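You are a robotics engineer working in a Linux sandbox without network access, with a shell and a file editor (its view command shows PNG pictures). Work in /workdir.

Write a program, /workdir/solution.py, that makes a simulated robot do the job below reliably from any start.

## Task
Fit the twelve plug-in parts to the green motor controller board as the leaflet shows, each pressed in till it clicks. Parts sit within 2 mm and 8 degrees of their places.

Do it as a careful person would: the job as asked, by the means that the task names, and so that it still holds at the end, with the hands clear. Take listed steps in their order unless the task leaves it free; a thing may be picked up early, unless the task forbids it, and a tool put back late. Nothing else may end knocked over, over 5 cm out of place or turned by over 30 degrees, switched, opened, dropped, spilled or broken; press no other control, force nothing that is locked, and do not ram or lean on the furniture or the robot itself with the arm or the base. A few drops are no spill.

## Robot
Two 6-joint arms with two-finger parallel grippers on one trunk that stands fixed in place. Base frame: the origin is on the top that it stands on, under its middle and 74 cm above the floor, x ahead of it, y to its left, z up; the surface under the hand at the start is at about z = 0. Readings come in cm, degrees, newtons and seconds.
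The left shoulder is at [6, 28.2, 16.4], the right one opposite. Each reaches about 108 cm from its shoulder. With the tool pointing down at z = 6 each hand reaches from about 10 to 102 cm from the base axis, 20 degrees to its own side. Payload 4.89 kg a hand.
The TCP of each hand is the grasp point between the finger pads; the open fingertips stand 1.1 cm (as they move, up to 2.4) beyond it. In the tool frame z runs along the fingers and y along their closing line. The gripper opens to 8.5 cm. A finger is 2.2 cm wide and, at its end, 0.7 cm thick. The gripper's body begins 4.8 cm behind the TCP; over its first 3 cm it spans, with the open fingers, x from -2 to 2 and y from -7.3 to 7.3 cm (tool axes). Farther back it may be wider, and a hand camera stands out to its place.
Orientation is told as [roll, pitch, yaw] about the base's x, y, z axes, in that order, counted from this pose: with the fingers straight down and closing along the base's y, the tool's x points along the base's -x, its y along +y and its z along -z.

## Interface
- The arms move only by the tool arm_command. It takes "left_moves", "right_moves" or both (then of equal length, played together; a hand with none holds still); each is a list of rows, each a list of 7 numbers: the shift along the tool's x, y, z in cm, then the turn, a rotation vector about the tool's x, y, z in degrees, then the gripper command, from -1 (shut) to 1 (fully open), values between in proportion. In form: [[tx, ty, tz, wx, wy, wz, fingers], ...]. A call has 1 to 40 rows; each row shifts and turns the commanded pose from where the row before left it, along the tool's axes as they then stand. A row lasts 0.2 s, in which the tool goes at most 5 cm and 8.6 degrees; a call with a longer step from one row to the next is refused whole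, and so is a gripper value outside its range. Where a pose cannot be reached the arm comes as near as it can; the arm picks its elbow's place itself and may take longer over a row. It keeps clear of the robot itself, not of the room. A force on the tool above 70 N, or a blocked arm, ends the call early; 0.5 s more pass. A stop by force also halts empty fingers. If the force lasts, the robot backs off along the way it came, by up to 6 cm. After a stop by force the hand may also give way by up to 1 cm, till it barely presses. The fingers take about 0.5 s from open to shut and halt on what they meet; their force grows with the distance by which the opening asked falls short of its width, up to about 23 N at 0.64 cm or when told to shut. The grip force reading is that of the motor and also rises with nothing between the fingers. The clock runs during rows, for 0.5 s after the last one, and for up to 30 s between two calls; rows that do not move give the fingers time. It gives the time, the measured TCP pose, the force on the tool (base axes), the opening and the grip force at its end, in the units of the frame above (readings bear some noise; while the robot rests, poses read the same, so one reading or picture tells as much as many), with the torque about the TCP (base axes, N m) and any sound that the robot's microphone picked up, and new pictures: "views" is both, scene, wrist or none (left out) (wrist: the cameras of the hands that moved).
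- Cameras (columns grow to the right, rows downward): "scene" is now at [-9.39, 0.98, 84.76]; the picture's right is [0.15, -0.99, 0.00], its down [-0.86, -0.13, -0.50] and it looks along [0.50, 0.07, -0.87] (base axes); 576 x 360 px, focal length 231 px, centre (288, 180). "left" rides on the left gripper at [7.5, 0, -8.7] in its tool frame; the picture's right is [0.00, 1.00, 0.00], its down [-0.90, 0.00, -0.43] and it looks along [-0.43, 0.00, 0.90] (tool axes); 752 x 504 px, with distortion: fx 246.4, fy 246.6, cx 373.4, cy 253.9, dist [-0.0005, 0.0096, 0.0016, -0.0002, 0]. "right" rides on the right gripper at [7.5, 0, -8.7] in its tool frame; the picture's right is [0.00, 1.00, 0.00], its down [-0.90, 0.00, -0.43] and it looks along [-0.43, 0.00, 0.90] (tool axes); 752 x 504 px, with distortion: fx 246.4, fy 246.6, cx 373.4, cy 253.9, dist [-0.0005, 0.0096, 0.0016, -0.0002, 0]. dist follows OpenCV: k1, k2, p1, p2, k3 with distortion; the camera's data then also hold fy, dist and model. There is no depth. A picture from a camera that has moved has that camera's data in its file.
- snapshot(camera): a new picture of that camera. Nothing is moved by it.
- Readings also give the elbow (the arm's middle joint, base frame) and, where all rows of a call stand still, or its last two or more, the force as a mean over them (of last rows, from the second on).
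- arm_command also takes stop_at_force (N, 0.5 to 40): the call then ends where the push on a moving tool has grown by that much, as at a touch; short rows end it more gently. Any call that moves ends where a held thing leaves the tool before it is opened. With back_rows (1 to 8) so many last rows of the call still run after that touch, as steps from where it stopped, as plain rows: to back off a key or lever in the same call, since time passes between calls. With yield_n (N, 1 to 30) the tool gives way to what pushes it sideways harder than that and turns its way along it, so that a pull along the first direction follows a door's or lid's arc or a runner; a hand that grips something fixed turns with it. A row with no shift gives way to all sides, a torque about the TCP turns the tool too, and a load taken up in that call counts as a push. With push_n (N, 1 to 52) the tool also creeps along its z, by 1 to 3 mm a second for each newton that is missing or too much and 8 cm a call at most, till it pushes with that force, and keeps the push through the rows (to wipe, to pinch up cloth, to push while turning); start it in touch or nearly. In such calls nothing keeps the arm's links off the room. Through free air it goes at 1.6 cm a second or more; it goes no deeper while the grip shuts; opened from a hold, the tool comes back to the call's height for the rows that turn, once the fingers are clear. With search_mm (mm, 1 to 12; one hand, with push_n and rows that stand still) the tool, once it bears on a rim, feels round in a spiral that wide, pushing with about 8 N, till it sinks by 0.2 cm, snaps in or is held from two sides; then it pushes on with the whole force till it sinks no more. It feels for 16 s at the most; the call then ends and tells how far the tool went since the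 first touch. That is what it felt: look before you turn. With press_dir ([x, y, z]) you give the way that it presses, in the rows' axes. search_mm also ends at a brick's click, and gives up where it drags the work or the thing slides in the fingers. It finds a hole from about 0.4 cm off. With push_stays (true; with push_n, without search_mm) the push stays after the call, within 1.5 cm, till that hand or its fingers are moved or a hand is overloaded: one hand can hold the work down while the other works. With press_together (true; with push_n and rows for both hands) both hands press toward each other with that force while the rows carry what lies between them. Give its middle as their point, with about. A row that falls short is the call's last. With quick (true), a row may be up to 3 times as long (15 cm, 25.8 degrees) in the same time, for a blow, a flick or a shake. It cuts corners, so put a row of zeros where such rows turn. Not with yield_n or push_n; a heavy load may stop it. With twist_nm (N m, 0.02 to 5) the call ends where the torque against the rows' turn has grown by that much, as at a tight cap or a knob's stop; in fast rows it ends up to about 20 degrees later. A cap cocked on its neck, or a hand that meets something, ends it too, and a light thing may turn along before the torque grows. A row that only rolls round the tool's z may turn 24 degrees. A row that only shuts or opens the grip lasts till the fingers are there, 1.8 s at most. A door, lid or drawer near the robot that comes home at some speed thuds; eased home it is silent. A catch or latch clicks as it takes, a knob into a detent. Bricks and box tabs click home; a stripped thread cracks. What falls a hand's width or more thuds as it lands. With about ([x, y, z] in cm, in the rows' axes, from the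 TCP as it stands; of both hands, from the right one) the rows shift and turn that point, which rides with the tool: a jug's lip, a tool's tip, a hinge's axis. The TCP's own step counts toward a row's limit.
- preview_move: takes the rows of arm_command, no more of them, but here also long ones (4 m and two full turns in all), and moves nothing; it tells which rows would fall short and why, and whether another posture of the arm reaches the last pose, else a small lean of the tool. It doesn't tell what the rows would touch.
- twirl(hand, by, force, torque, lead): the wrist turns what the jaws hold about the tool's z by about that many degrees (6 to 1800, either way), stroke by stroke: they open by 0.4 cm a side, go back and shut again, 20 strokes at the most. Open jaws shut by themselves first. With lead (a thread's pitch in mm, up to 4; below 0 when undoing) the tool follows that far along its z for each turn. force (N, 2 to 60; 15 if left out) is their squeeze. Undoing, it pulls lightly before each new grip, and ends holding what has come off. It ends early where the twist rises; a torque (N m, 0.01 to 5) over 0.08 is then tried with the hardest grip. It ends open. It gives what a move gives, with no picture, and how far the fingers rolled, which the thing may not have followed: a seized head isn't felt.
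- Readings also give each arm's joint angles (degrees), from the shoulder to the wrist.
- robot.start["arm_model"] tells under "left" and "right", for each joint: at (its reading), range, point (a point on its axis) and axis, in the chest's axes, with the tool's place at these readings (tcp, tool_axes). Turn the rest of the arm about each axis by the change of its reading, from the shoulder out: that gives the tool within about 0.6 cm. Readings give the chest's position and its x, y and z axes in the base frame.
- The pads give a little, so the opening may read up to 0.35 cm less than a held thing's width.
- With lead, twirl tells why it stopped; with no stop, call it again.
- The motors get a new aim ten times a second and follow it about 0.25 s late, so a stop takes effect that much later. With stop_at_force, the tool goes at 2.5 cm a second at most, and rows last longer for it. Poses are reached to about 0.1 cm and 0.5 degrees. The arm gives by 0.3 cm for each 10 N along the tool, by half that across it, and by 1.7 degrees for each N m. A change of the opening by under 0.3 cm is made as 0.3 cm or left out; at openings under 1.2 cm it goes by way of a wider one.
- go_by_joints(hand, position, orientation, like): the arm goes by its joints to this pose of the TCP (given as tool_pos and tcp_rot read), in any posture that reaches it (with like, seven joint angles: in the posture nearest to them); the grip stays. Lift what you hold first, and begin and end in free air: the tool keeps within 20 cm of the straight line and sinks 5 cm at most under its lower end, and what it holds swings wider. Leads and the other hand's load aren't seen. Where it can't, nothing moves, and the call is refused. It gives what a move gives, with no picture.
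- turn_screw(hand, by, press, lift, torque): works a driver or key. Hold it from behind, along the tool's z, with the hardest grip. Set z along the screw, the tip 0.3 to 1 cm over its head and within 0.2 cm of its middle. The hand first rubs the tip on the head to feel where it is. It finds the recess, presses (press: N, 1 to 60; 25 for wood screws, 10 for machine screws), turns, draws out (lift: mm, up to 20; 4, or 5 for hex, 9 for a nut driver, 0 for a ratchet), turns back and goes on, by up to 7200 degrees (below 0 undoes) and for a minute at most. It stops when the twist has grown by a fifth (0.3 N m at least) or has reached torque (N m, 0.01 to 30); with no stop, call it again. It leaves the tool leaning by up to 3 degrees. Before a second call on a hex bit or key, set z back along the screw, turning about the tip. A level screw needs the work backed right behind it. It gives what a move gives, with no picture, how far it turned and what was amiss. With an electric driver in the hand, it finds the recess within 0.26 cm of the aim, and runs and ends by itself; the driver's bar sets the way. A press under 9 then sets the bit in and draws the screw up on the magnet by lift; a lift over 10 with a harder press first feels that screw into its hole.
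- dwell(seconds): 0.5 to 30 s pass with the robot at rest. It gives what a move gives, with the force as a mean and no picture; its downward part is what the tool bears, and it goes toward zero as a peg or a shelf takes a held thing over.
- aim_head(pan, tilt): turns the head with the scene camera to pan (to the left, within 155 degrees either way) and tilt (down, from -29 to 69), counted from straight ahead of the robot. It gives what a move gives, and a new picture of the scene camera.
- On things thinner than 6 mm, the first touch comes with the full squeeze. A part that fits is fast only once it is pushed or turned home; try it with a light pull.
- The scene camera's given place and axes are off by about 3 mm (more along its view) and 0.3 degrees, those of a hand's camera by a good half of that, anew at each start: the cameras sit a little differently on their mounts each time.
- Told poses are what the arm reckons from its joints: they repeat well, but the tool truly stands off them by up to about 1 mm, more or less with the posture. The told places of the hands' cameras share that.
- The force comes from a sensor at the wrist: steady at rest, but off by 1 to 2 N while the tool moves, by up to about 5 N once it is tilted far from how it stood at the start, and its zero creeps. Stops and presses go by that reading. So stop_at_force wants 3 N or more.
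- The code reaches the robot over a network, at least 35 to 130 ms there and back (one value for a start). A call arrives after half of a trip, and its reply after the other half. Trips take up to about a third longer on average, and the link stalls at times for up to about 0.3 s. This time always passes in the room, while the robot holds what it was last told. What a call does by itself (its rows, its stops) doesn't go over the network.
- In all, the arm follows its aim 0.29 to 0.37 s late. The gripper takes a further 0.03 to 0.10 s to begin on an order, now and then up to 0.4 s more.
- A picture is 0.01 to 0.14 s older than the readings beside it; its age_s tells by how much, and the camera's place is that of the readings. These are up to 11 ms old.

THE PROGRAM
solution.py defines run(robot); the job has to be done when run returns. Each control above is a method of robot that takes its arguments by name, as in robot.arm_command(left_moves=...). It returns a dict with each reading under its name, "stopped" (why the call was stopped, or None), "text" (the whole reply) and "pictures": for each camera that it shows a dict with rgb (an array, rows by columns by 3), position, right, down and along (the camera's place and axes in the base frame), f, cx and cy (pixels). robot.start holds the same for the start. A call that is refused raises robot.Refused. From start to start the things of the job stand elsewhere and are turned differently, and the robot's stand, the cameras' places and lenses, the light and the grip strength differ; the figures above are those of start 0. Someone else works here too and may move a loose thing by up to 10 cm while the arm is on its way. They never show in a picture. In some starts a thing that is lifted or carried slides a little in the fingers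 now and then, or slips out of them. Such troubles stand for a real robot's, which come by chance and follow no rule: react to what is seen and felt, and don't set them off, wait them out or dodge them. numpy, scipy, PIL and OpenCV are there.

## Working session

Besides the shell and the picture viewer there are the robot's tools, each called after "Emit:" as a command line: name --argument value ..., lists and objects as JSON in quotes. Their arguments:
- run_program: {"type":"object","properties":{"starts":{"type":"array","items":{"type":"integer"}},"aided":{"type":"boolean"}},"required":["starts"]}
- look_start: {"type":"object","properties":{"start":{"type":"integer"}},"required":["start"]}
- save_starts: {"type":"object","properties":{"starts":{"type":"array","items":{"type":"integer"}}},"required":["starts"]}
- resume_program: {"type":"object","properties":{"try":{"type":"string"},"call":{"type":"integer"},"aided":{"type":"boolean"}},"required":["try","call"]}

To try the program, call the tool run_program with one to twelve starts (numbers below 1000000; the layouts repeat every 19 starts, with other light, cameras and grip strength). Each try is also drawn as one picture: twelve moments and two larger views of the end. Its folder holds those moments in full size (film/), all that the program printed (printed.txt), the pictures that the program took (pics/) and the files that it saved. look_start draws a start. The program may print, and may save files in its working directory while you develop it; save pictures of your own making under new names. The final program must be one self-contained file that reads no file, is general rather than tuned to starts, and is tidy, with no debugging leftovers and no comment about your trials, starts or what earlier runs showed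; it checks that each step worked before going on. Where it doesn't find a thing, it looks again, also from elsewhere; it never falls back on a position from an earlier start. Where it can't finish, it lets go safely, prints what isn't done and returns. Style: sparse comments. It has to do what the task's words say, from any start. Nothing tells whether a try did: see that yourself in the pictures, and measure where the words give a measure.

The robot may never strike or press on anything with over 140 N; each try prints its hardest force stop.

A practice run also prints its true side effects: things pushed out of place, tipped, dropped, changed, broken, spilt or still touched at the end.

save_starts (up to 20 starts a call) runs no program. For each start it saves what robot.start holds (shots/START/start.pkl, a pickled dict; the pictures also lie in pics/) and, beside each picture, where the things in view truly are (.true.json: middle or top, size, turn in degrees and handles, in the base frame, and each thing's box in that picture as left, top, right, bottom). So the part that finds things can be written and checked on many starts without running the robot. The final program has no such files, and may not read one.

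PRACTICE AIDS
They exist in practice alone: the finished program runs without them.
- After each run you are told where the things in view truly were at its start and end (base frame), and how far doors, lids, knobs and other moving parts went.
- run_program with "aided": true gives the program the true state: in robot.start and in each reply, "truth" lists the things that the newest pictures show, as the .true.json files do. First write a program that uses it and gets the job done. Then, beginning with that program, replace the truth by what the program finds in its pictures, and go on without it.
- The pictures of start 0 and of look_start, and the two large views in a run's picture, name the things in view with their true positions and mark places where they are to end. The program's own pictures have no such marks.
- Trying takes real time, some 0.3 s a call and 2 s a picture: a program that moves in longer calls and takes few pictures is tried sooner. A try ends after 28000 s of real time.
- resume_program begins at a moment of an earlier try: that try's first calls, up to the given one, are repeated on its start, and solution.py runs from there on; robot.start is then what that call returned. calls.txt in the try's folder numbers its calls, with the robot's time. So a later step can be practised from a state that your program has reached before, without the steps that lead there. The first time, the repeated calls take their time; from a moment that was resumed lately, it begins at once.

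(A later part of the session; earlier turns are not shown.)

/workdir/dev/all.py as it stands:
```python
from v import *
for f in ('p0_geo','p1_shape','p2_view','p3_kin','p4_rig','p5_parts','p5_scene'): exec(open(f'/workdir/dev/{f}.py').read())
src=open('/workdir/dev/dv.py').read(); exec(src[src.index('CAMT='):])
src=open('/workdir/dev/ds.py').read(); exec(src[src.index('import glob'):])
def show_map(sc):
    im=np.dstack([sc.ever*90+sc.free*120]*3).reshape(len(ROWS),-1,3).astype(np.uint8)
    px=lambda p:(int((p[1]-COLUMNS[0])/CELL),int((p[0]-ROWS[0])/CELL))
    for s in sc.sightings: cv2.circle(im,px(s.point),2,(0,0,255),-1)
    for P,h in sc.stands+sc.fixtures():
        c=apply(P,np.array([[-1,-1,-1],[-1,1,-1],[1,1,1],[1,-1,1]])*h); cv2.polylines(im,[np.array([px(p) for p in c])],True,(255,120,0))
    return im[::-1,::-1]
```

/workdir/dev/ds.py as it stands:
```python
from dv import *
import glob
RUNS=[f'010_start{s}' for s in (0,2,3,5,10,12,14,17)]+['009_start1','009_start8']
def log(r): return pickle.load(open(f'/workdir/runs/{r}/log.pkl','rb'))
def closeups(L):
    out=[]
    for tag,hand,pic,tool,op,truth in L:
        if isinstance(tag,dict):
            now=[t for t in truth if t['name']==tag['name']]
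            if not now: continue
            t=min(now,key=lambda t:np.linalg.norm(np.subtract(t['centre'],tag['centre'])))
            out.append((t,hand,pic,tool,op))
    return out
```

```bash
cd /workdir/dev; cat p7_grasp.py
```

```text
# ---------------------------------------------------------------- grips and places

PLAY, RELEASE, MOST_TILT = 1.1, 0.7, 56
# tool: its pose in the part's frame. up: the part's direction that is to point up when it is put down; None: fit it.
Grip = namedtuple('Grip', 'hand tool width up')


class Part:
    """A part as it was seen lying."""

    def __init__(self, kind, pose, views):
        self.kind, self.pose, self.views = kind, pose, views

    @property
    def centre(self):
        return apply(self.pose, self.kind.shape.middle)

    @property
    def up(self):
        return self.pose[2, :3]

    def box(self, pad):
        return self.kind.shape.box(self.pose, pad)


def pinch(tip, closing, along, width):
    return frame(np.cross(closing, along), closing, along, tip - along * finger_reach(width))


def fitting_grips(kind):
    """(rank, tool pose, width) of the grips from straight above with which the part can be fitted."""
    axes = [(rank, twin[:3, :3] @ axis * side, width, tip) for rank, (axis, width, tip) in enumerate(kind.holds)
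            for side in (1, -1) for twin in (kind.symmetry[:12:2] if len(kind.symmetry) > 2 else kind.symmetry[:1])]
    return [(rank, pinch(np.array(tip), axis, -Z, width), width) for rank, axis, width, tip in axes]


def turning_grips(kind, up):
    """(cost, tool pose, width, new up) of grips that let the part be put down more upright, or at least elsewhere."""
    corners, body = kind.shape.corners, Shape(kind.shape.solids[:1]).middle
    lean = angle_between(up, Z)
    axes = [X, Y] if abs(up[2]) > 0.97 else [unit(np.cross(up, Z))] + [Z] * int(abs(up[2]) < 0.1)
    grips = []
    for closing in [side * axis for axis in axes for side in (1, -1)]:
        level = unit(up - closing * (up @ closing))
        extent = corners @ closing
        centre = body + closing * ((extent.max() + extent.min()) / 2 - body @ closing)
        turns = [0.0]
        for goal in [(rest @ twin)[2, :3] for rest in kind.rests for twin in kind.symmetry]:
            by = math.degrees(math.atan2(np.cross(level, goal) @ closing, level @ goal))
            if abs(goal @ closing) < 0.15 and angle_between(goal, Z) < lean - 15 and 0 < by < 126:
                turns.append(round(min(by, 2 * MOST_TILT - 2)))
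        for by, tilt in itertools.product(set(turns), (0, 20, 35, 45, 55)):
            if abs(tilt - by) > MOST_TILT:
                continue
            along, new_up = (turn(closing, a)[:3, :3] @ level * s for a, s in ((tilt, -1), (by, 1)))
            tip = centre + 0.6 * along
            for side, slant in [(level, tilt), (new_up, tilt - by)] * 4:
                height = 1.1 * abs(math.sin(math.radians(slant))) + 0.2 + (corners @ side).min()
                tip = tip + side * max(0.0, height - tip @ side)
            if np.ptp(extent) < OPEN - 0.6 and (tip - centre) @ along > -0.65:
                cost = angle_between(new_up, Z) / 8 + (abs(tilt - by / 2 - 2) + 10 * (by == 0) * tilt / 20) / 25
                grips.append((cost, pinch(tip, closing, along, np.ptp(extent)), np.ptp(extent), new_up))
    return grips


def spread(width):
    return min(width + PLAY, OPEN)


class Planner:
    """Chooses how to take a part, and where to put it down."""

    def __init__(self, pilot):
        self.pilot, self.scene = pilot, pilot.scene

    def open_spots(self, hand, kind, origin, distances, count=14):
        """(cost, point) of some bare places where this hand works with ease, near the origin if it can be."""
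        steps = np.arange(-45, 46, 2.5)
        points = lattice(steps, steps, [0.0]) + origin * (1, 1, 0)
        room = np.minimum(distances[cell_of(points)], self.scene.room_at(points))
        for sighting in self.scene.sightings:
            if np.linalg.norm((sighting.point - origin)[:2]) > 2.5:
                room = np.minimum(room, np.linalg.norm((points - sighting.point)[:, :2], axis=1) - 1)
        room -= np.linalg.norm(kind.shape.size[:2]) / 2
        reach = np.linalg.norm(points - arm_base(hand), axis=1)
        cost = (np.linalg.norm((points - origin)[:, :2], axis=1) / 6 + 0.7 * np.maximum(4.5 - room, 0)
                + np.maximum(np.abs(reach - 45) - 15, 0) / 3 + np.maximum(22 - points[:, 0], 0) / 2)
        spots = []
        for i in np.argsort(cost):
            if room[i] > 1.8 and all(np.linalg.norm(points[i] - p) > 2 + len(spots) / 2 for _, p in spots):
                spots.append((cost[i], points[i]))
                if len(spots) == count:
                    break
        return spots

    def set_downs(self, kind, grip, spots, distances, seat=None):
        """The tool poses with which to put the gripped part on one of the spots, best first.

        With a seat, only those after which the part can be taken as it is needed next.
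        """
        x = unit(np.cross(X if abs(grip.up[0]) < 0.9 else Y, grip.up))
        pose = inv(frame(x, np.cross(grip.up, x), grip.up, kind.shape.middle))
        tool, bottom = pose @ grip.tool, apply(pose, kind.shape.corners)[:, 2].min()
        height = max(-bottom, 0.1 - lowest(tool, hand_balls(grip.width)))
        if not spots or height + bottom > 0.5:
            return []
        poses = np.array([shift(*point + height * Z) @ turn(Z, yaw) @ tool
                          for _, point in spots for yaw in range(0, 360, 30)])
        slack = self.pilot.slack(grip.hand, poses, hand_balls(spread(grip.width)), distances)
        if seat is not None:
            slack = np.minimum(slack, self.room_to_go_on(kind, poses @ inv(grip.tool), distances, seat) - 0.3)
        cost = np.repeat([c for c, _ in spots], 12) + self.pilot.effort(grip.hand, poses) + np.maximum(1.5 - slack, 0)
        return [poses[i] for i in np.argsort(cost) if slack[i] > 0]

    def room_to_go_on(self, kind, poses, distances, seat):
        """For each of some like poses of a part, the room that the best useful grip has."""
        up = poses[0][2, :3]
        if up[2] > 0.97:
            grips = [Grip(hand, tool, width, None) for hand in HANDS for _, tool, width in fitting_grips(kind)]
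            grips = [grip for grip in grips if self.fits_with(kind, grip, seat)]
        else:
            useful = sorted((g for g in turning_grips(kind, up) if g[3][2] > up[2] + 0.1), key=lambda g: g[0])
            grips = [Grip(hand, *g[1:]) for hand in HANDS for g in useful[:4]]
        return np.max([self.pilot.slack(g.hand, poses @ g.tool, hand_balls(spread(g.width)), distances)
                       for g in grips] or [np.ones(len(poses))], 0)

    def fits_with(self, kind, grip, seat):
        """Whether the hand, gripping so, has room at the part's seat."""
        poses = [shift(z=lift) @ seat @ grip.tool for lift in (0, 2.5)]
        balls = hand_balls(grip.width + RELEASE)
        return (self.pilot.slack(grip.hand, poses, balls, fine=True).min() > -0.1
                and self.pilot.parking_for(grip.hand, poses)[1] > 1.2)

    def grips(self, part, seat):
        """The grips that have room, best first."""
        kind, pilot, distances = part.kind, self.pilot, self.scene.distances(part)
        shapes = turning_grips(kind, part.up)
        if part.up[2] > 0.97:
            shapes = [(20 + c, *rest) for c, *rest in shapes] + [
                (2 * rank + extra, tool, width, up) for rank, tool, width in fitting_grips(kind)
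                for extra, up in ((0, None), (15, Z))]
        options = []
        for hand, (cost, tool, width, up) in itertools.product(HANDS, shapes):
            pose, balls = part.pose @ tool, hand_balls(spread(width))
            slack = pilot.slack(hand, [pose, above(pose, balls)], balls, distances).min()
            if slack > 0:
                cost += pilot.effort(hand, [pose])[0] + 2 * max(0.0, 0.8 - slack)
                options.append((cost, Grip(hand, tool, width, up)))
        spots = {hand: self.open_spots(hand, kind, part.centre, distances) for hand in HANDS}
        for _, grip in sorted(options, key=lambda option: option[0]):
            if pilot.parking_for(grip.hand, [part.pose @ grip.tool])[1] > 1.2 and (
                    self.fits_with(kind, grip, seat) if grip.up is None
                    else self.set_downs(kind, grip, spots[grip.hand], distances, seat)):
                yield grip

    def snatches(self, points, distances):
        """(hand, tool pose, opening) of grips from above on a thing known only by points that fill it, best first."""
        low, top = np.percentile(points[:, 2], (2, 97))
        options = []
        for yaw, height in itertools.product(range(0, 360, 15), np.arange(max(low, 0.3), top - 0.3, 0.25)):
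            R = tool_pose((0, 0, height), yaw)
            local = apply(inv(R), points[(points[:, 2] > height - 0.1) & (points[:, 2] < height + 1.0)])
            near, far = np.percentile(local[:, :2], (1, 99), 0) if len(local) > 15 else (np.zeros(2), np.full(2, 99))
            (x, y), width = (near + far) / 2, (far - near)[1] + 0.2
            for play in (0.6, 1.3) * int(width < OPEN - 1.3):
                offsets = np.linspace(-1, 1, 5) * min(0.3 + (far - near)[0] / 3, 1.6)
                poses = np.array([R @ shift(x + offset, y, -finger_reach(width - 0.3)) for offset in offsets])
                balls = np.vstack([hand_balls(width + play), hand_balls(width)[:12], hand_balls(width)[:12] * (1, -1, 1, 1)])
                cost = 0.6 * width + 3 * max(1.4 - (top - height), 0) + 0.5 * height + np.abs(offsets) - 1.5 * play
                options += [(c, hand, pose, width + play, balls) for hand in HANDS
                            for c, pose in zip(cost + 0.3 * self.pilot.effort(hand, poses), poses)]
        for _, hand, pose, opening, balls in sorted(options, key=lambda option: option[0]):
            if self.pilot.slack(hand, [pose, above(pose, balls)], balls, distances, fine=True).min() > 0:
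                yield hand, pose, opening
```

```bash
cd /workdir/dev; cat p8_job.py p9_dev.py
```

```text
# ---------------------------------------------------------------- the job

PRESS, HARD_PRESS = 34.0, 45.0
BOARD_LOOKS = ((-5, 11, 1), (-5, 14, 1), (-20, 14, -3))


class Job:
    def __init__(self, robot):
        self.rig, self.scene = Rig(robot), Scene()
        self.pilot = Pilot(self.rig, self.scene)
        self.planner = Planner(self.pilot)
        self.plan = plan_of_assembly()
        self.kinds = list(dict.fromkeys(kind for kind, _, _ in self.plan))
        self.grip = None
        self.last_seen = None
        self.records = []

    # ---- getting to know the table

    def survey(self):
        rig, scene, pilot = self.rig, self.scene, self.pilot
        for hand in HANDS:
            rig.move(hand, [raised(rig.aim[hand], STAND_HEIGHT + 6)])
            pilot.park(hand)
        views = []
        for stances in (((30, 40, 0, -12), (28, 14, 0, -8), (26, 14, -140, 0), (32, 28, 170, 0)),
                        ((38, 4, -30, 0), (38, 25, 40, 0), (20, 20, 20, -15))):
            for hand, (x, y, yaw, pitch) in itertools.product(HANDS, stances):
                side = -SIDE[hand]
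                if pilot.bring(hand, tool_pose((x, side * y, STAND_HEIGHT + 5), side * yaw, pitch), OPEN):
                    views.append(pilot.look(hand))
            error, board = min(map(board_outline, views), key=lambda found: found[0], default=(99, None))
            if error < 3:
                break
        else:
            raise Trouble('the board was not found')
        scene.board = board
        scene.find_stands()
        self.measure_board()
        scene.sightings = []
        for view in views:
            scene.note(view)
        self.records = self.view_board()

    def measure_board(self):
        """Finds the board's pose, and how each hand's camera sits on its mount, from close views."""
        rig, scene = self.rig, self.scene
        shots = []
        for hand in HANDS[::-1]:
            for height, yaw, back in ((15, 0, 0), (10, 90, 0), (10, -90, 0), (10, 0, 2), (13, 150, 3)):
                pose = tool_pose(scene.board[:3, 3] + (-back, 0, height), yaw)
                if self.pilot.slack(hand, [pose], hand_balls(OPEN))[0] > 1.5 and self.pilot.bring(hand, pose, OPEN):
                    shots.append((hand, self.pilot.look(hand)))
        if not shots:
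            raise Trouble('the board cannot be looked at')
        views = [view for _, view in shots]

        def attempt(rough):
            def board(v):
                return rough @ nudge([*v[:3], 0, 0, v[3]])

            def place(v, i):
                mount = v[4:16].reshape(2, 6)[HANDS.index(shots[i][0])]
                return inv(views[i].camera @ nudge(mount) @ shift(*v[16 + 3 * i:19 + 3 * i])) @ board(v)

            sigma = [0.5, 0.5, 0.03, 2] + [0.2, 0.2, 0.2, 0.25, 0.25, 0.25] * 2 + [0.03] * 3 * len(views)
            v, support = fit_edges(BOARD, views, place, sigma, (8, 8, 6, 4, 3, 2, 2, 1.5))
            return support, board(v), v[4:16].reshape(2, 6)

        support, scene.board, mounts = max((attempt(scene.board @ turn(Z, a)) for a in (0, 180)), key=lambda a: a[0])
        print('board', len(shots), round(support, 2), scene.board[:3, 3].round(2), round(heading(scene.board[:3, 0]), 2), mounts.round(2).tolist())  # dev
        if support < 0.25:
            raise Trouble('the board was not made out')
        rig.mount = {hand: nudge(mount) for hand, mount in zip(HANDS, mounts)}

    def view_board(self):
        """(hand, view) of the whole board from three sides."""
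        shots = []
        for _ in range(3):
            view = self.pilot.look_at(self.scene.board[:3, 3] + RIM * Z, [view for _, view in shots], BOARD_LOOKS)
            shots.append((self.pilot.hand, view))
        return shots

    # ---- finding a part

    def likeliest(self, kind, tried, limit):
        def cost(sighting):
            aside = np.linalg.norm(sighting.point - self.scene.board[:3, 3])
            rival = min(misfit(k, sighting) for k in self.kinds)
            return (misfit(kind, sighting) / math.sqrt(kind.areas.sum()) + 0.5 * (misfit(kind, sighting) - rival)
                    + max(0.0, aside - 50) / 15 + (self.scene.room_at(sighting.point)[0] < 0.7) * 0.3)

        fresh = [s for s in self.scene.sightings if all(np.linalg.norm(s.point - point) > 2 for point in tried)]
        best = min(fresh, key=cost, default=None)
        return best if best is not None and cost(best) < limit else None

    def glance(self, point):
        self.scene.start_afresh()
        try:
            self.pilot.look_at(np.r_[point[:2], 1.0], stances=WIDE_LOOKS)
        except Trouble:
            pass

    def locate(self, kind):
        """Examines the likely things in turn; where none is the part, looks about, farther and farther."""
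        tried = []
        vantages = lattice([8, 22, 36, 50], self.scene.board[1, 3] + np.arange(-40, 41, 20), [1.0])
        start = self.last_seen
        for count in range(len(vantages) + 2):
            if count == 1:
                start = self.last_seen
                self.glance(start)
            elif count > 1:
                self.glance(sorted(vantages, key=lambda point: np.linalg.norm(point - start))[count - 2])
            if count == 4:
                self.clear_board(kind)
            while sighting := self.likeliest(kind, tried, min(0.6 + 0.05 * count, 1.2)):
                tried.append(sighting.point)
                if len(tried) == 1:
                    self.last_seen = sighting.point
                part = self.examine(kind, sighting.point)
                if part:
                    self.last_seen = part.centre
                    return part
        raise Trouble(f'no {kind.name} was found')

    def examine(self, kind, point):
        """Looks at a thing from several sides till its pose is plain. None if it is not of this kind, or gone."""
        views, part = [], None
        self.scene.start_afresh()
        for _ in range(5):
            try:
                view = self.pilot.look_at(point, views)
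            except Trouble:
                return part
            near = [s for s in blobs(view) if np.linalg.norm(s.point - point) < 2.2]
            if near and not views:
                point = min(near, key=lambda s: misfit(kind, s)).point
            views.append(view)
            pose, margin = recognise(kind, views, point)
            print('  look', self.pilot.hand, point.round(1), 'up', pose[2, :3].round(1), 'margin', round(margin, 1), [round(share(kind, [v], pose), 2) for v in views])  # dev
            keep('look', kind, views, pose)  # dev
            part = Part(kind, pose, views)
            if share(kind, views, pose) < 0.4 or self.scene.room_at(part.centre)[0] < 0.2:
                return None
            if len(views) == 1 and not kind.areas[2:].any():
                rivals = [k for k in self.kinds if k is not kind and not k.areas[2:].any()]
                if any(agreement(k, views, recognise(k, views, point)[0])[0] > agreement(kind, views, pose)[0] + 0.4
                       for k in rivals):
                    return None
            point = part.centre
            if len(views) > 1 and margin > 0.3 * math.sqrt(kind.areas.sum()):
                break
        return part

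    # ---- holding a part

    def pick(self, part, seat):
        """Takes the part with the best grip that can be reached, and lifts it. Returns whether there was one."""
        rig, pilot, kind = self.rig, self.pilot, part.kind
        for grip in itertools.islice(self.planner.grips(part, seat), 12):
            hand, opening, pose = grip.hand, spread(grip.width), part.pose @ grip.tool
            hover = above(pose, hand_balls(opening))
            onward = [pose] + ([seat @ grip.tool] if grip.up is None else [])
            if pilot.parking_for(hand, onward)[1] < 1.2:
                onward = [pose]
            if pilot.bring(hand, hover, opening, onward) and rig.allows(hand, line(hover, pose)):
                break
        else:
            return False
        view = pilot.look(hand)
        settled, support = settle(kind, [view], part.pose)
        print('  pick', hand, 'tilt', round(angle_between(pose[:3, 2], -Z)), 'w', round(grip.width, 2), 'to', grip.up if grip.up is None else grip.up.round(1), 'share', round(share(kind, [view], part.pose), 2), 'support', round(support, 2), 'gap', np.round(gap(settled, part.pose, kind.shape.middle), 2))  # dev
        keep('pick', kind, [view], settled)  # dev
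        if gap(settled, part.pose, kind.shape.middle)[0] > 0.35 or share(kind, [view], settled) + support < 0.3:
            raise Trouble(f'the {kind.name} has moved')
        part.views.append(view)
        part.pose = settle(kind, part.views, part.pose)[0]
        self.reach_down(hand, part.pose @ grip.tool)
        tool = grip.tool.copy()
        miss = (inv(part.pose @ tool) @ rig.tool(hand))[:3, 3]
        self.grip = grip._replace(tool=tool @ shift(miss[0], 0, miss[2]))
        self.picked = self.grip.tool
        rig.fingers(hand, 0)
        self.check_hold(kind)
        self.scene.forget(part.centre)
        self.lift(kind)
        self.sight_held(kind)
        return True

    def reach_down(self, hand, pose):
        rig = self.rig
        rig.move(hand, [raised(pose, rig.aim[hand][2, 3])])
        if rig.feel(hand, (0, 0, pose[2, 3] - rig.aim[hand][2, 3]), 6, 0.4):
            raise Trouble('the fingers met something on the way down')
        rig.rest(hand)

    def lift(self, kind):
        hand = self.grip.hand
        self.rig.move(hand, line(self.rig.aim[hand], above(self.rig.aim[hand], self.laden(kind)), 1.0))

    def check_hold(self, kind):
        if not -0.4 < self.rig.opening(self.grip.hand) - self.grip.width < 0.25:
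            print('  width', self.rig.opening(self.grip.hand), round(self.grip.width, 2))  # dev
            raise Trouble(f'the {kind.name} is not in the fingers as it should be')

    def load(self, kind):
        return apply(inv(self.grip.tool), kind.shape.corners)

    def laden(self, kind):
        return with_load(hand_balls(self.grip.width), self.load(kind))

    def sight_held(self, kind):
        """Looks how the part sits in the fingers. Returns the view."""
        hand = self.grip.hand
        view = self.pilot.look(hand, [kind.shape.box(self.rig.aim[hand] @ inv(self.grip.tool), 0.8)])
        self.check_hold(kind)
        pose = pose_in_hand(kind, view, view.tool @ inv(self.picked))
        keep('held', kind, [view], (pose, view.tool @ inv(self.picked), true_held(self.rig, kind, view, view.tool @ inv(self.picked))))  # dev
        self.grip = self.grip._replace(tool=inv(pose) @ view.tool)
        return view

    def put_down(self, kind, distances, seat=None, blind=False):
        """Sets the held part on a bare spot, turned as the grip intends or else as it hangs.

        blind: how it sits in the fingers is a guess.
        """
        rig, pilot, hand = self.rig, self.pilot, self.grip.hand
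        spots = self.planner.open_spots(hand, kind, rig.aim[hand][:3, 3], distances)
        hanging = -self.grip.tool[:3, 2]
        rests = sorted(((rest @ twin)[2, :3] for rest in kind.rests for twin in kind.symmetry), key=lambda up: -up @ hanging)
        ups = [hanging] if blind else [self.grip.up] * (self.grip.up is not None) + rests[:2] + [hanging]
        taken = []
        for up, onward in itertools.product(ups, (seat, None)):
            for pose in self.planner.set_downs(kind, self.grip._replace(up=up), spots, distances, onward)[:30]:
                hover = shift(z=1.5 * blind) @ above(pose, self.laden(kind))
                if not (all(gap(pose, other_pose)[0] > 5 for other_pose in taken)
                        and pilot.make_way(hand, [hover, pose], empty=False)
                        and pilot.go(hand, hover, self.load(kind)) and rig.allows(hand, line(hover, pose))):
                    continue
                if not blind:
                    self.sight_held(kind)
                    pose = level(kind, rig.aim[hand] @ inv(self.grip.tool), up) @ self.grip.tool
                    pose = shift(z=max(0.0, 0.1 - lowest(pose, hand_balls(self.grip.width)))) @ pose
                    rig.move(hand, [raised(pose, hover[2, 3])])
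                floor = pose[2, 3] - (lowest(pose, hand_balls(self.grip.width)) if blind else 0.25)
                if rig.feel(hand, (0, 0, pose[2, 3] + 0.5 - rig.aim[hand][2, 3]), 4, 0.15 if blind else 0.4):
                    if not blind and len(taken) < 2:
                        taken.append(pose)
                        self.lift(kind)
                        continue
                else:
                    rig.feel(hand, (0, 0, floor - rig.aim[hand][2, 3]), 3.5)
                self.last_seen = apply(rig.tool(hand) @ inv(self.grip.tool), kind.shape.middle)
                print('  put', self.last_seen.round(2), 'tilt', round(angle_between(pose[:3, 2], -Z)), 'dz', (rig.tool(hand)[2, 3] - pose[2, 3]).round(2))  # dev
                self.let_go(PLAY + blind)
                self.scene.sightings.append(Sighting(self.last_seen, kind.areas, 0.0, True))
                return
        raise Trouble(f'found no place to put the {kind.name} down')

    def let_go(self, play=PLAY):
        hand, self.grip = self.pilot.hand, None
        self.rig.fingers(hand, self.rig.opening(hand) + play)
        self.rig.move(hand, [shift(z=0.3) @ above(self.rig.aim[hand], hand_balls(self.rig.asked[hand]))])

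    # ---- mishaps

    def recover(self, kind):
        """After a step that failed, gets the hand empty and clear, and the part back on the mat."""
        rig, hand = self.rig, self.pilot.hand
        if self.grip is None:
            rig.move(hand, [above(rig.aim[hand], hand_balls(rig.opening(hand)))])
        elif rig.opening(hand) > 0.3 and lowest(rig.aim[hand], hand_balls(self.grip.width)) > 1.5:
            self.lift(kind)
            self.put_down(kind, self.scene.distances(), blind=True)
        else:
            self.last_seen = rig.aim[hand][:3, 3] * (1, 1, 0) + Z
            self.let_go()
            if box_rooms(self.last_seen[None, None], 0.0, self.scene.fixtures()).min() < 6:
                self.clear_board(kind)
            self.glance(self.last_seen)

    def clear_board(self, kind):
        """If a part lies loose on the board or against it, moves it to the open mat."""
        pairs = [(before, self.pilot.look(hand)) for hand, before in self.records
                 if self.pilot.bring(hand, before.tool, OPEN)]
        keep('pairs', kind, [view for pair in pairs for view in pair], (self.scene.board, [(k.name, p) for k, p in self.scene.fitted]))  # dev
        points = self.scene.strays(pairs) if len(pairs) > 1 else None
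        if points is not None:
            self.snatch(kind, points)

    def snatch(self, kind, points):
        """Moves a part whose pose is not known, or that no proper grip can reach, to the open mat."""
        rig, pilot, centre = self.rig, self.pilot, points.mean(0)
        distances = self.scene.distances(around=points)
        for hand, pose, opening in itertools.islice(self.planner.snatches(points, distances), 60):
            hover = raised(above(pose, hand_balls(opening)), pose[2, 3] + 3)
            if (all(gap(pose, old)[0] > 0.5 or gap(pose, old)[1] > 25 for old in self.missed)
                    and pilot.bring(hand, hover, opening, [pose]) and rig.allows(hand, line(hover, pose))):
                break
        else:
            self.missed = []
            raise Trouble(f'no way to take the {kind.name}')
        print('  snatch', hand, pose[:3, 3].round(1), round(opening, 1), 'of', centre.round(1), np.ptp(points, axis=0).round(1))  # dev
        self.missed.append(pose)
        self.reach_down(hand, pose)
        rig.fingers(hand, 0)
        guess = shift(*centre) @ turn(Z, heading(rig.aim[hand][:3, 0])) @ shift(*-kind.shape.middle)
        self.grip = Grip(hand, inv(guess) @ rig.aim[hand], rig.opening(hand), None)
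        if rig.opening(hand) < 0.3 or rig.feel(hand, (0, 0, 1.5), 7, 0.15):
            self.let_go(opening - rig.opening(hand))
            raise Trouble(f'the {kind.name} did not come away')
        rig.move(hand, [shift(z=2) @ above(rig.aim[hand], self.laden(kind))])
        self.put_down(kind, distances, blind=True)
        self.missed = []

    # ---- fitting a part

    def seat_seen(self, view, place, kind):
        """The part's seat as this view shows it, from the edges of the board round about."""
        solids = BOARD.solids + [(outline + at[:2], low + at[2], high + at[2], paint)
                                 for k, at in self.scene.fitted for outline, low, high, paint in k.shape.solids]
        nearby = Shape([s for s in solids if s[3] == 'board' or np.linalg.norm(s[0].mean(0) - place[:2]) < 9], 0.15)
        view = copy.copy(view)
        view.blockers = [kind.shape.box(view.tool @ inv(self.grip.tool), 0.12)]
        seat = self.scene.board @ shift(*place)
        v, support = fit_edges(nearby, [view], lambda v, i: inv(view.camera) @ seat @ nudge(v) @ shift(*-place),
                               [0.1, 0.1, 0.05, 0.1, 0.1, 0.3])
        print('  seat', v.round(2), round(support, 2))  # dev
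        return seat @ nudge(v) if support > 0.15 else seat

    def insert(self, kind, place):
        """Lines the held part up with its socket and presses it in till it clicks."""
        rig, pilot, hand = self.rig, self.pilot, self.grip.hand
        seat = self.scene.board @ shift(*place)
        entry = (4.4 if kind.seat > RIM else RIM) - kind.seat
        hover = shift(z=max(entry + 0.8, CRUISE + 0.1 - kind.seat)) @ seat @ self.grip.tool
        if not (pilot.make_way(hand, [hover, seat @ self.grip.tool], empty=False)
                and pilot.go(hand, hover, self.load(kind))):
            raise Trouble(f'no way to bring the {kind.name} to its socket')

        def offset():
            return (inv(seat) @ rig.tool(hand) @ inv(self.grip.tool))[:3, 3]

        for twist in (0, 1.5, -1.5):
            for _ in range(2):
                seat = self.seat_seen(self.sight_held(kind), place, kind)
                if angle_between(self.grip.tool[:3, 2], -Z) > 12 or not self.planner.fits_with(kind, self.grip, seat):
                    raise Trouble(f'the {kind.name} has slid too far in the fingers')
                rig.home_in(hand, shift(z=entry + 0.4) @ seat @ turn(Z, twist) @ self.grip.tool)
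            print('  ready', offset().round(2))  # dev
            rig.heard = ''
            rig.feel(hand, (0, 0, -entry - 0.6), 4)
            print('  in', offset().round(2), rig.heard)  # dev
            clicked = rig.clicked() or rig.press(hand, PRESS, search_mm=3)
            print('  pressed', offset().round(2))  # dev
            for force in (PRESS, HARD_PRESS):
                if not clicked and offset()[2] < entry - 0.25:
                    clicked = rig.press(hand, force)
                    print('  pressed', offset().round(2))  # dev
            if clicked or rig.feel(hand, (0, 0, entry + 0.8 - offset()[2]), 9, 0.1) and offset()[2] < 0.4:
                self.let_go(RELEASE)
                return
            print('!no click', kind.name)  # dev
        raise Trouble(f'the {kind.name} did not go in')

    def is_seated(self, kind, place, views):
        seat = self.scene.board @ shift(*place)
        pose, support = settle(kind, views, seat, (0.15, 0.15, 0.15, 2, 2, 2))
        distance, angle = gap(pose, seat, kind.shape.middle)
        print('  seated', apply(inv(seat) @ pose, kind.shape.middle).round(2) - kind.shape.middle.round(2), round(angle, 1), 'support', round(support, 2), 'share', round(share(kind, views, pose), 2))  # dev
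        keep('seated', kind, views, pose)  # dev
        return distance < 0.4 and angle < 8 and share(kind, views, pose) > 0.1

    def assemble(self, kind, place):
        """Finds a part, stands it up and fits it. Returns whether it is in."""
        seat = self.scene.board @ shift(*place)
        self.last_seen, self.missed = self.scene.board[:3, 3] + Z, []
        upset, misses = False, 0
        for _ in range(30):
            try:
                if upset:
                    self.recover(kind)
                upset = False
                part = self.locate(kind)
                distances = self.scene.distances(part)
                if not self.pick(part, seat):
                    self.snatch(kind, apply(part.pose, kind.shape.points))
                elif self.grip.up is not None:
                    self.put_down(kind, distances, seat)
                else:
                    self.insert(kind, place)
                    shots = self.view_board()
                    if self.is_seated(kind, place, [view for _, view in shots]):
                        self.scene.fitted.append((kind, place))
                        self.records = shots
                        return True
                    print('!not seated', kind.name)  # dev
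                    self.clear_board(kind)
            except Trouble as trouble:
                print('!' + str(trouble))  # dev
                upset = True
                misses += 'was found' in str(trouble)
                if misses == 2:
                    break
        return False


def run(robot):
    job = Job(robot)
    job.survey()
    left = []
    for kind, x, y in job.plan:
        print(kind.name, job.rig.state['time_s'])  # dev
        if not job.assemble(kind, np.array([x, y, kind.seat])):
            left.append(kind.name)
    job.pilot.park(job.pilot.hand)
    print('Not done: ' + ', '.join(left) if left else 'All twelve parts are fitted.')


# ---- dev only
KEPT = []


def keep(tag, kind, views, pose):
    KEPT.append((tag, kind.name if kind else None, [v.source for v in views], pose))


def true_held(rig, kind, view, pose):
    c = apply(pose, kind.shape.middle)
    ts = [t for t in rig.state.get('truth') or [] if 'centre' in t and np.linalg.norm(t['centre'] - c) < 1.5]
    if not ts:
        return None
    t = min(ts, key=lambda t: np.linalg.norm(t['centre'] - c))
    d = t['centre'] - c
    print('  true tool', (d @ view.tool[:3, :3]).round(2), 'base', d.round(2), 'tilt', t.get('tilt'), 'expected', round(angle_between(pose[:3, 2], Z)), 'yaw', round(wrap(t['yaw'] - heading(pose[:3, 0]))))
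    return t


class Counting:
    def __init__(self, robot):
        self.robot, self.count, self.start, self.Refused = robot, 0, robot.start, robot.Refused

    def __getattr__(self, name):
        def call(**kw):
            self.count += 1
            return getattr(self.robot, name)(**kw)
        return call


real_run = run


def run(robot):
    import pickle, time, builtins
    np.set_printoptions(suppress=True, legacy='1.25', linewidth=200)
    robot = Counting(robot)
    log = open('log.txt', 'w')
    def say(*a):
        builtins.print(robot.count, *a, file=log, flush=True)
    globals()['print'] = say
    try:
        real_run(robot)
    finally:
        pickle.dump(KEPT, open('kept.pkl', 'wb'))
        say('cpu', round(time.process_time()))
        builtins.print(' | '.join(l.strip()[:70] for l in open('log.txt') if l.split()[1][:1] == '!' or 'ot done' in l or 'All twelve' in l)[-700:])
```

```bash
cd /workdir; cat dev/k.py; ls runs | tail -20; grep -n "yellow fuse" runs/015_start10/log.txt | head; awk '/yellow fuse [0-9]/{f=1} f{print; n++} n>40{exit}' runs/015_start10/log.txt | cut -c1-170
```

```text
from all import *
import sys,glob
def keep(*a): pass
KINDS={k.name:k for k,_,_ in plan_of_assembly()}
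@functools.lru_cache(None)
def files(run):
    fs=sorted(glob.glob(f'/workdir/runs/{run}/pics/*png'),key=lambda f:int(f.split('/')[-1].split('_')[0]))[3:]
    return dict(zip([int(l.split()[0]) for l in open(f'/workdir/runs/{run}/calls.txt') if 'snapshot' in l],fs))
def view_of(run,src):
    n,hand,pic,tool,op,mount=src
    pic=dict(pic); pic['rgb']=cv2.imread(files(run)[n])[:,:,::-1]
    v=View(pic,tool,op,mount); v.n=n; v.hand=hand; v.op=op; return v
def kept(run): return pickle.load(open(f'/workdir/runs/{run}/kept.pkl','rb'))
def entry(run,n,tag=None):
    for t,name,srcs,pose in kept(run):
        if max(s[0] for s in srcs)==n and tag in (None,t): return KINDS.get(name),[view_of(run,s) for s in srcs],pose
def label(im,t):
    im=im.copy(); cv2.putText(im,t,(4,16),0,.5,(255,255,255),1,cv2.LINE_AA); return im
def scene_of(run):
    l=open(f'/workdir/runs/{run}/log.txt').readline().replace('[',' ').replace(']',' ').split()
    sc=Scene(); sc.board=shift(*map(float,l[4:7]))@turn(Z,float(l[7])); sc.stands=[]; return sc
def held(run,n,half=45,scale=3.5):
    k,(v,),P=entry(run,n,'held')
    if isinstance(P,tuple): P=P[0]
    return label(draw(v,k.shape,P,half=half,scale=scale),f'{run[-7:]} {n} {k.name}')
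def out(ims,n=4): cv2.imwrite('/workdir/pics/a.png',tile(ims,n))
010_start14
010_start17
010_start2
010_start3
010_start5
011_start0
012_start0
013_start0
014_start0
014_start2
014_start3
014_start5
015_start0
015_start1
015_start10
015_start12
015_start4
015_start6
015_start7
015_start8
78:376 yellow fuse 642.2
520:2069 Not done: yellow fuse
376 yellow fuse 642.2
382   look left [ 16.1 -16.8   1. ] up [-0.  1.  0.] margin 0.7 [0.96]
386   look left [ 16.1 -16.8   0.6] up [-0.  1.  0.] margin 1.4 [0.95, 0.99]
393   pick left tilt 0 w 1.51 to [-0.  1.  0.] share 0.93 support 0.51 gap [0.02 0.24]
400   held [-0.    0.    0.    0.03  0.23  0.03] 0.71 | [-0.04  0.   -0.04  0.01 10.49  0.03] 0.75
400   true tool [-0.18  0.09 -0.03] base [-0.02 -0.2   0.03] tilt 90 expected 90 yaw 0
405   held [ 0.   -0.02  0.01  0.01  0.13 -0.03] 0.79 | [-0.04 -0.01  0.06  0.01 -1.04 -0.02] 0.8
405   true tool [-0.17  0.07 -0.01] base [-0.02 -0.18  0.01] tilt 90 expected 90 yaw 0
408   put [ 23.33 -14.55   0.6 ] tilt 0 dz -0.05
415   look left [ 23.4 -14.5   1. ] up [-0.  1. -0.] margin 0.8 [0.97]
419   look left [ 23.3 -14.6   0.6] up [ 0.  1. -0.] margin 1.4 [0.98, 0.99]
426   pick left tilt 0 w 2.19 to [0. 1. 0.] share 0.99 support 0.62 gap [0.03 0.09]
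433   held [ 0.06 -0.04  0.01 -0.05 -0.36  0.05] 0.78 | [ 0.07 -0.04 -0.01 -0.04 -0.54  0.06] 0.78
433   true tool [-0. -0. -0.] base [ 0.   -0.01  0.  ] tilt 90 expected 90 yaw -1
438   held [ 0.05 -0.03  0.   -0.02 -0.32  0.03] 0.78 | [ 0.06 -0.04 -0.01 -0.01 -0.49  0.04] 0.78
438   true tool [-0.03 -0.01 -0.01] base [ 0.02 -0.03  0.01] tilt 90 expected 90 yaw -1
441   put [ 23.34 -14.62   0.66] tilt 0 dz 0.01
448   look left [ 23.4 -14.4   1. ] up [ 0.  1. -0.] margin 0.2 [1.0]
452   look left [ 23.5 -14.5   0.6] up [ 0.  1. -0.] margin 0.6 [0.99, 0.82]
459   pick left tilt 0 w 1.51 to [ 0.  1. -0.] share 0.83 support 0.43 gap [0.07 0.06]
466   held [ 0.03  0.04  0.01  0.02 -0.6   0.03] 0.61 | [0.09 0.05 0.01 0.   1.69 0.03] 0.63
466   true tool [ 0.14 -0.08  0.03] base [-0.   -0.16 -0.03] tilt 90 expected 90 yaw 0
471   held [ 0.05  0.03  0.02  0.03  1.   -0.02] 0.63 | [0.01 0.06 0.07 0.02 0.95 0.13] 0.68
471   true tool [ 0.13  0.01 -0.01] base [-0.07 -0.11  0.01] tilt 89 expected 89 yaw 0
474   put [ 23.27 -14.84   0.66] tilt 1 dz 0.01
481   look left [ 23.2 -14.7   1. ] up [ 0.  1. -0.] margin 0.4 [0.82]
485   look left [ 23.2 -14.8   0.6] up [ 0.  1. -0.] margin 1.0 [0.83, 0.97]
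492   pick left tilt 0 w 2.19 to [0. 1. 0.] share 0.99 support 0.6 gap [0.03 0.26]
499   held [ 0.02 -0.04 -0.01  0.03  0.22 -0.06] 0.77 | [ 0.03 -0.04 -0.02  0.05  0.3  -0.05] 0.77
499   true tool [-0.05 -0.   -0.06] base [ 0.05 -0.03  0.06] tilt 90 expected 90 yaw 0
504   held [ 0.   -0.03 -0.01  0.02  0.2  -0.04] 0.76 | [ 0.01 -0.03 -0.03  0.03  0.3  -0.03] 0.77
504   true tool [-0.07  0.01 -0.08] base [ 0.07 -0.02  0.08] tilt 90 expected 90 yaw 0
507   put [ 23.33 -14.81   0.66] tilt 0 dz 0.02
514   look left [ 23.4 -14.6   1. ] up [0. 1. 0.] margin 0.2 [1.0]
518   look left [ 23.4 -14.7   0.6] up [0. 1. 0.] margin 0.5 [0.99, 0.82]
525   look right [ 23.4 -14.7   0.6] up [ 0.  1. -0.] margin 0.6 [0.98, 0.81, 0.98]
529   look right [ 23.4 -14.7   0.6] up [-0.  1.  0.] margin 1.6 [0.97, 0.81, 0.99, 0.95]
536   pick right tilt 0 w 2.19 to [-0.  1.  0.] share 0.99 support 0.54 gap [0.04 0.04]
543   held [-0.01 -0.02  0.02 -0.02  0.17  0.01] 0.9 | [-0.02 -0.02  0.06  0.09  1.17 -0.14] 0.93
543   true tool [0.08 0.01 0.05] base [ 0.07 -0.05 -0.05] tilt 90 expected 90 yaw 0
548   held [-0.01 -0.02  0.02 -0.03  0.23  0.04] 0.9 | [-0.03 -0.02  0.07  0.09  1.18 -0.14] 0.94
```

```bash
cd /workdir; for s in 0 1 4 6 7 10 12; do echo "== $s"; grep -c "  put" runs/015_start$s/log.txt; grep -E "^[0-9]+ +(pick|!)|^[0-9]+ [a-z].* [0-9.]+$" runs/015_start$s/log.txt | grep -v "held" | cut -c1-70 | awk '{ $1=""; print }' | sed 's/ share.*//' | uniq -c | head -70; done 2>&1 | head -220; cat dev/all.py | head -60
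```

```text
== 0
28
      1  grey terminal block 171.6
      1  pick left tilt 45 w 1.68 to [0. 0. 1.]
      1  pick left tilt 0 w 1.39 to None
      1  pick left tilt 45 w 1.4 to [0. 0. 1.]
      1  pick left tilt 0 w 2.09 to [1. 0. 0.]
      1  pick left tilt 0 w 1.4 to [ 1. -0. 0.]
      1  pick left tilt 0 w 2.09 to [1. 0. 0.]
      1  pick left tilt 0 w 1.4 to [ 1. -0. 0.]
      1  pick right tilt 45 w 1.4 to [ 0. -0. 1.]
      1  pick left tilt 0 w 1.39 to None
      1  orange terminal block 887.4
      1  pick left tilt 0 w 2.44 to [-0. 1. -0.]
      1  pick right tilt 45 w 2.44 to [-0. -0. 1.]
      1  pick right tilt 0 w 1.39 to None
      1  pick right tilt 45 w 1.4 to [0. 0. 1.]
      2  pick left tilt 0 w 1.39 to None
      1  green terminal block 1262.4
      1  pick left tilt 0 w 2.09 to [0. 1. 0.]
      1  pick left tilt 45 w 3.2 to [0. 0. 1.]
      1  pick left tilt 0 w 1.39 to None
      1  yellow fuse 1424.3
      1  pick right tilt 45 w 1.51 to [-0. 0. 1.]
      1  pick right tilt 0 w 1.29 to None
      1  pink fuse 1582.4
      1  pick right tilt 0 w 1.51 to [0. 1. 0.]
      1  pick left tilt 45 w 1.51 to [0. 0. 1.]
      1  pick left tilt 0 w 1.29 to None
      1  processor module 1780.6
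      2  pick right tilt 0 w 1.8 to None
      1  motor driver 1901.4
      1  pick left tilt 0 w 1.6 to None
      1  motor driver 1989.1
      1  pick right tilt 0 w 1.6 to None
      1  relay 2082.6
      1  pick left tilt 45 w 2.8 to [-0. 0. 1.]
      1  pick left tilt 0 w 2.11 to None
      1  !the relay is not in the fingers as it should be
      1  !the relay did not come away
      1  pick right tilt 35 w 2.8 to [-0. 0. 1.]
      1  pick right tilt 0 w 2.11 to None
      1  relay 2354.6
      2  !no relay was found
      1  display module 2657.8
      1  pick left tilt 0 w 2.46 to None
      1  knob 2729.3
      1  pick left tilt 0 w 2.2 to None
      3  !no click knob
      1  !the knob did not go in
      1  pick left tilt 0 w 2.2 to None
      3  !no click knob
      1  !the knob did not go in
      1  pick left tilt 0 w 2.2 to None
      3  !no click knob
      1  !the knob did not go in
      1  pick left tilt 0 w 2.2 to None
      3  !no click knob
      1  !the knob did not go in
      1  pick left tilt 0 w 2.2 to None
      3  !no click knob
      1  !the knob did not go in
      1  pick left tilt 0 w 2.2 to None
      3  !no click knob
      1  !the knob did not go in
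      1  pick left tilt 0 w 2.2 to None
      3  !no click knob
      1  !the knob did not go in
      1  pick left tilt 0 w 2.2 to None
      3  !no click knob
      1  !the knob did not go in
      1  pick left tilt 0 w 2.2 to None
== 1
9
      1  grey terminal block 177.2
      1  pick right tilt 45 w 1.68 to [0. 0. 1.]
      1  pick left tilt 0 w 1.39 to None
      1  orange terminal block 336.3
      1  pick right tilt 45 w 2.44 to [0. 0. 1.]
      1  pick right tilt 0 w 1.39 to None
      1  green terminal block 455.6
      1  pick left tilt 45 w 3.2 to [-0. 0. 1.]
      1  pick left tilt 0 w 1.39 to None
      1  yellow fuse 593.3
      1  pick right tilt 0 w 1.51 to [ 0. 1. -0.]
      2  pick right tilt 45 w 1.51 to [0. 0. 1.]
      1  pick right tilt 0 w 1.29 to None
      1  pink fuse 795.0
      1  pick right tilt 0 w 1.51 to [-0. 1. -0.]
      1  pick right tilt 45 w 1.51 to [ 0. -0. 1.]
      1  pick right tilt 0 w 1.29 to None
      1  processor module 951.0
      2  pick left tilt 0 w 1.8 to None
      1  motor driver 1119.3
      1  pick right tilt 0 w 1.6 to None
      1  motor driver 1206.2
      1  pick right tilt 0 w 1.6 to None
      1  relay 1273.8
      1  pick left tilt 35 w 2.8 to [-0. -0. 1.]
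      1  pick left tilt 0 w 2.11 to None
      1  relay 1411.0
      1  pick left tilt 45 w 2.8 to [ 0. -0. 1.]
      1  pick left tilt 0 w 2.11 to None
      1  display module 1561.1
      1  pick right tilt 0 w 2.46 to None
      1  knob 1627.0
      1  pick left tilt 0 w 2.2 to None
      1  cpu 116
== 4
12
      1  grey terminal block 174.2
      1  pick left tilt 0 w 2.09 to [-0. 1. 0.]
      1  pick left tilt 45 w 1.68 to [0. 0. 1.]
      1  pick left tilt 0 w 1.39 to None
      1  orange terminal block 361.2
      1  pick right tilt 45 w 2.44 to [-0. -0. 1.]
      1  pick right tilt 0 w 1.39 to None
      1  green terminal block 511.7
      1  pick left tilt 20 w 3.2 to [0. 1. 0.]
      1  pick right tilt 45 w 3.2 to [ 0. -0. 1.]
      1  pick right tilt 0 w 1.39 to None
      1  yellow fuse 694.5
      1  pick right tilt 45 w 1.51 to [ 0. -0. 1.]
      1  pick right tilt 0 w 1.29 to None
      1  pink fuse 824.1
      1  !the pink fuse did not come away
      1  pick right tilt 35 w 2.19 to [-0. 1. 0.]
      1  pick left tilt 45 w 1.51 to [-0. -0. 1.]
      1  pick left tilt 0 w 1.29 to None
      1  processor module 1132.6
      1  pick left tilt 0 w 1.8 to None
      1  motor driver 1204.4
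      1  pick left tilt 0 w 1.6 to None
      1  motor driver 1282.2
      1  pick left tilt 20 w 2.1 to [ 0. -0. 1.]
      1  pick left tilt 0 w 1.6 to None
      1  relay 1424.0
      1  pick left tilt 35 w 2.8 to [ 0. -0. 1.]
      1  pick left tilt 0 w 2.11 to None
      1  relay 1543.0
      1  pick left tilt 0 w 3.33 to [0. 1. 0.]
      1  pick left tilt 35 w 2.8 to [-0. -0. 1.]
      1  pick left tilt 0 w 2.11 to None
      1  display module 1709.1
      1  pick right tilt 0 w 2.46 to None
      1  knob 1803.0
      1  pick right tilt 0 w 2.2 to None
      1  cpu 130
== 6
26
      1  grey terminal block 174.7
      1  pick left tilt 45 w 1.68 to [ 0. -0. 1.]
      1  pick left tilt 0 w 1.39 to None
      1  orange terminal block 303.5
      1  pick left tilt 45 w 2.44 to [-0. -0. 1.]
      1  pick left tilt 0 w 1.39 to None
      1  green terminal block 428.4
      1  pick left tilt 45 w 3.2 to [0. 0. 1.]
      1  pick left tilt 0 w 1.39 to None
      1  pick left tilt 0 w 2.09 to [ 0. -1. 0.]
      1  pick left tilt 0 w 2.09 to [-0. -1. 0.]
      1  pick left tilt 0 w 3.2 to [ 0. -1. -0.]
      1  pick left tilt 0 w 2.09 to [ 0. -1. 0.]
      1  pick left tilt 0 w 2.09 to [-0. -1. 0.]
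      1  pick left tilt 0 w 3.2 to [ 0. -1. 0.]
      1  pick left tilt 0 w 2.09 to [ 0. -1. 0.]
      1  pick left tilt 0 w 2.09 to [-0. -1. 0.]
      1  pick left tilt 0 w 2.09 to [ 0. -1. 0.]
      1  pick left tilt 0 w 2.09 to [-0. -1. 0.]
      1  pick left tilt 0 w 3.2 to [ 0. -1. -0.]
      1  pick left tilt 0 w 2.09 to [ 0. -1. 0.]
      1  pick left tilt 0 w 2.09 to [-0. -1. 0.]
      1  pick left tilt 0 w 3.2 to [ 0. -1. -0.]
      1  pick left tilt 0 w 2.09 to [ 0. -1. 0.]
      1  pick left tilt 0 w 2.09 to [-0. -1. 0.]
      1  pick left tilt 0 w 3.2 to [ 0. -1. 0.]
      1  pick left tilt 0 w 2.09 to [ 0. -1. 0.]
      1  pick left tilt 0 w 1.39 to None
      1  yellow fuse 1511.4
      1  pick right tilt 45 w 1.51 to [0. 0. 1.]
      1  pick right tilt 0 w 1.29 to None
      1  pink fuse 1641.9
      1  pick left tilt 0 w 1.51 to [0. 1. 0.]
      1  pick left tilt 45 w 1.51 to [-0. -0. 1.]
      1  pick left tilt 0 w 1.29 to None
      1  processor module 1832.0
      1  pick right tilt 0 w 1.8 to None
      1  motor driver 1900.4
      1  pick left tilt 0 w 1.6 to None
      1  motor driver 1984.3
      1  pick left tilt 0 w 1.6 to None
      1  relay 2067.0
      1  pick left tilt 45 w 2.8 to [-0. -0. 1.]
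      1  pick left tilt 0 w 2.11 to None
      1  relay 2209.5
      1  pick left tilt 45 w 2.8 to [-0. 0. 1.]
      1  pick left tilt 0 w 2.11 to None
      1  display module 2339.6
      1  pick left tilt 0 w 2.46 to None
      1  knob 2414.5
      1  pick right tilt 0 w 2.2 to None
      1  cpu 217
== 7
11
      1  grey terminal block 171.7
      1  pick left tilt 0 w 2.09 to [0. 1. 0.]
      1  pick left tilt 45 w 1.68 to [0. 0. 1.]
      1  pick left tilt 0 w 1.39 to None
      1  orange terminal block 382.4
      1  pick right tilt 45 w 2.44 to [-0. -0. 1.]
      1  pick left tilt 0 w 1.39 to None
      1  green terminal block 508.5
      1  pick left tilt 0 w 2.09 to [-0. 1. 0.]
      1  pick left tilt 45 w 3.2 to [ 0. -0. 1.]
      1  pick left tilt 0 w 1.39 to None
      1  yellow fuse 674.7
      1  pick right tilt 45 w 1.51 to [-0. 0. 1.]
      1  pick right tilt 0 w 1.29 to None
      1  pink fuse 806.3
      1  pick left tilt 45 w 1.51 to [-0. -0. 1.]
from v import *
for f in ('p0_geo','p1_shape','p2_view','p3_kin','p4_rig','p5_parts','p5_scene'): exec(open(f'/workdir/dev/{f}.py').read())
src=open('/workdir/dev/dv.py').read(); exec(src[src.index('CAMT='):])
src=open('/workdir/dev/ds.py').read(); exec(src[src.index('import glob'):])
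def show_map(sc):
    im=np.dstack([sc.ever*90+sc.free*120]*3).reshape(len(ROWS),-1,3).astype(np.uint8)
    px=lambda p:(int((p[1]-COLUMNS[0])/CELL),int((p[0]-ROWS[0])/CELL))
    for s in sc.sightings: cv2.circle(im,px(s.point),2,(0,0,255),-1)
    for P,h in sc.stands+sc.fixtures():
        c=apply(P,np.array([[-1,-1,-1],[-1,1,-1],[1,1,1],[1,-1,1]])*h); cv2.polylines(im,[np.array([px(p) for p in c])],True,(255,120,0))
    return im[::-1,::-1]
```

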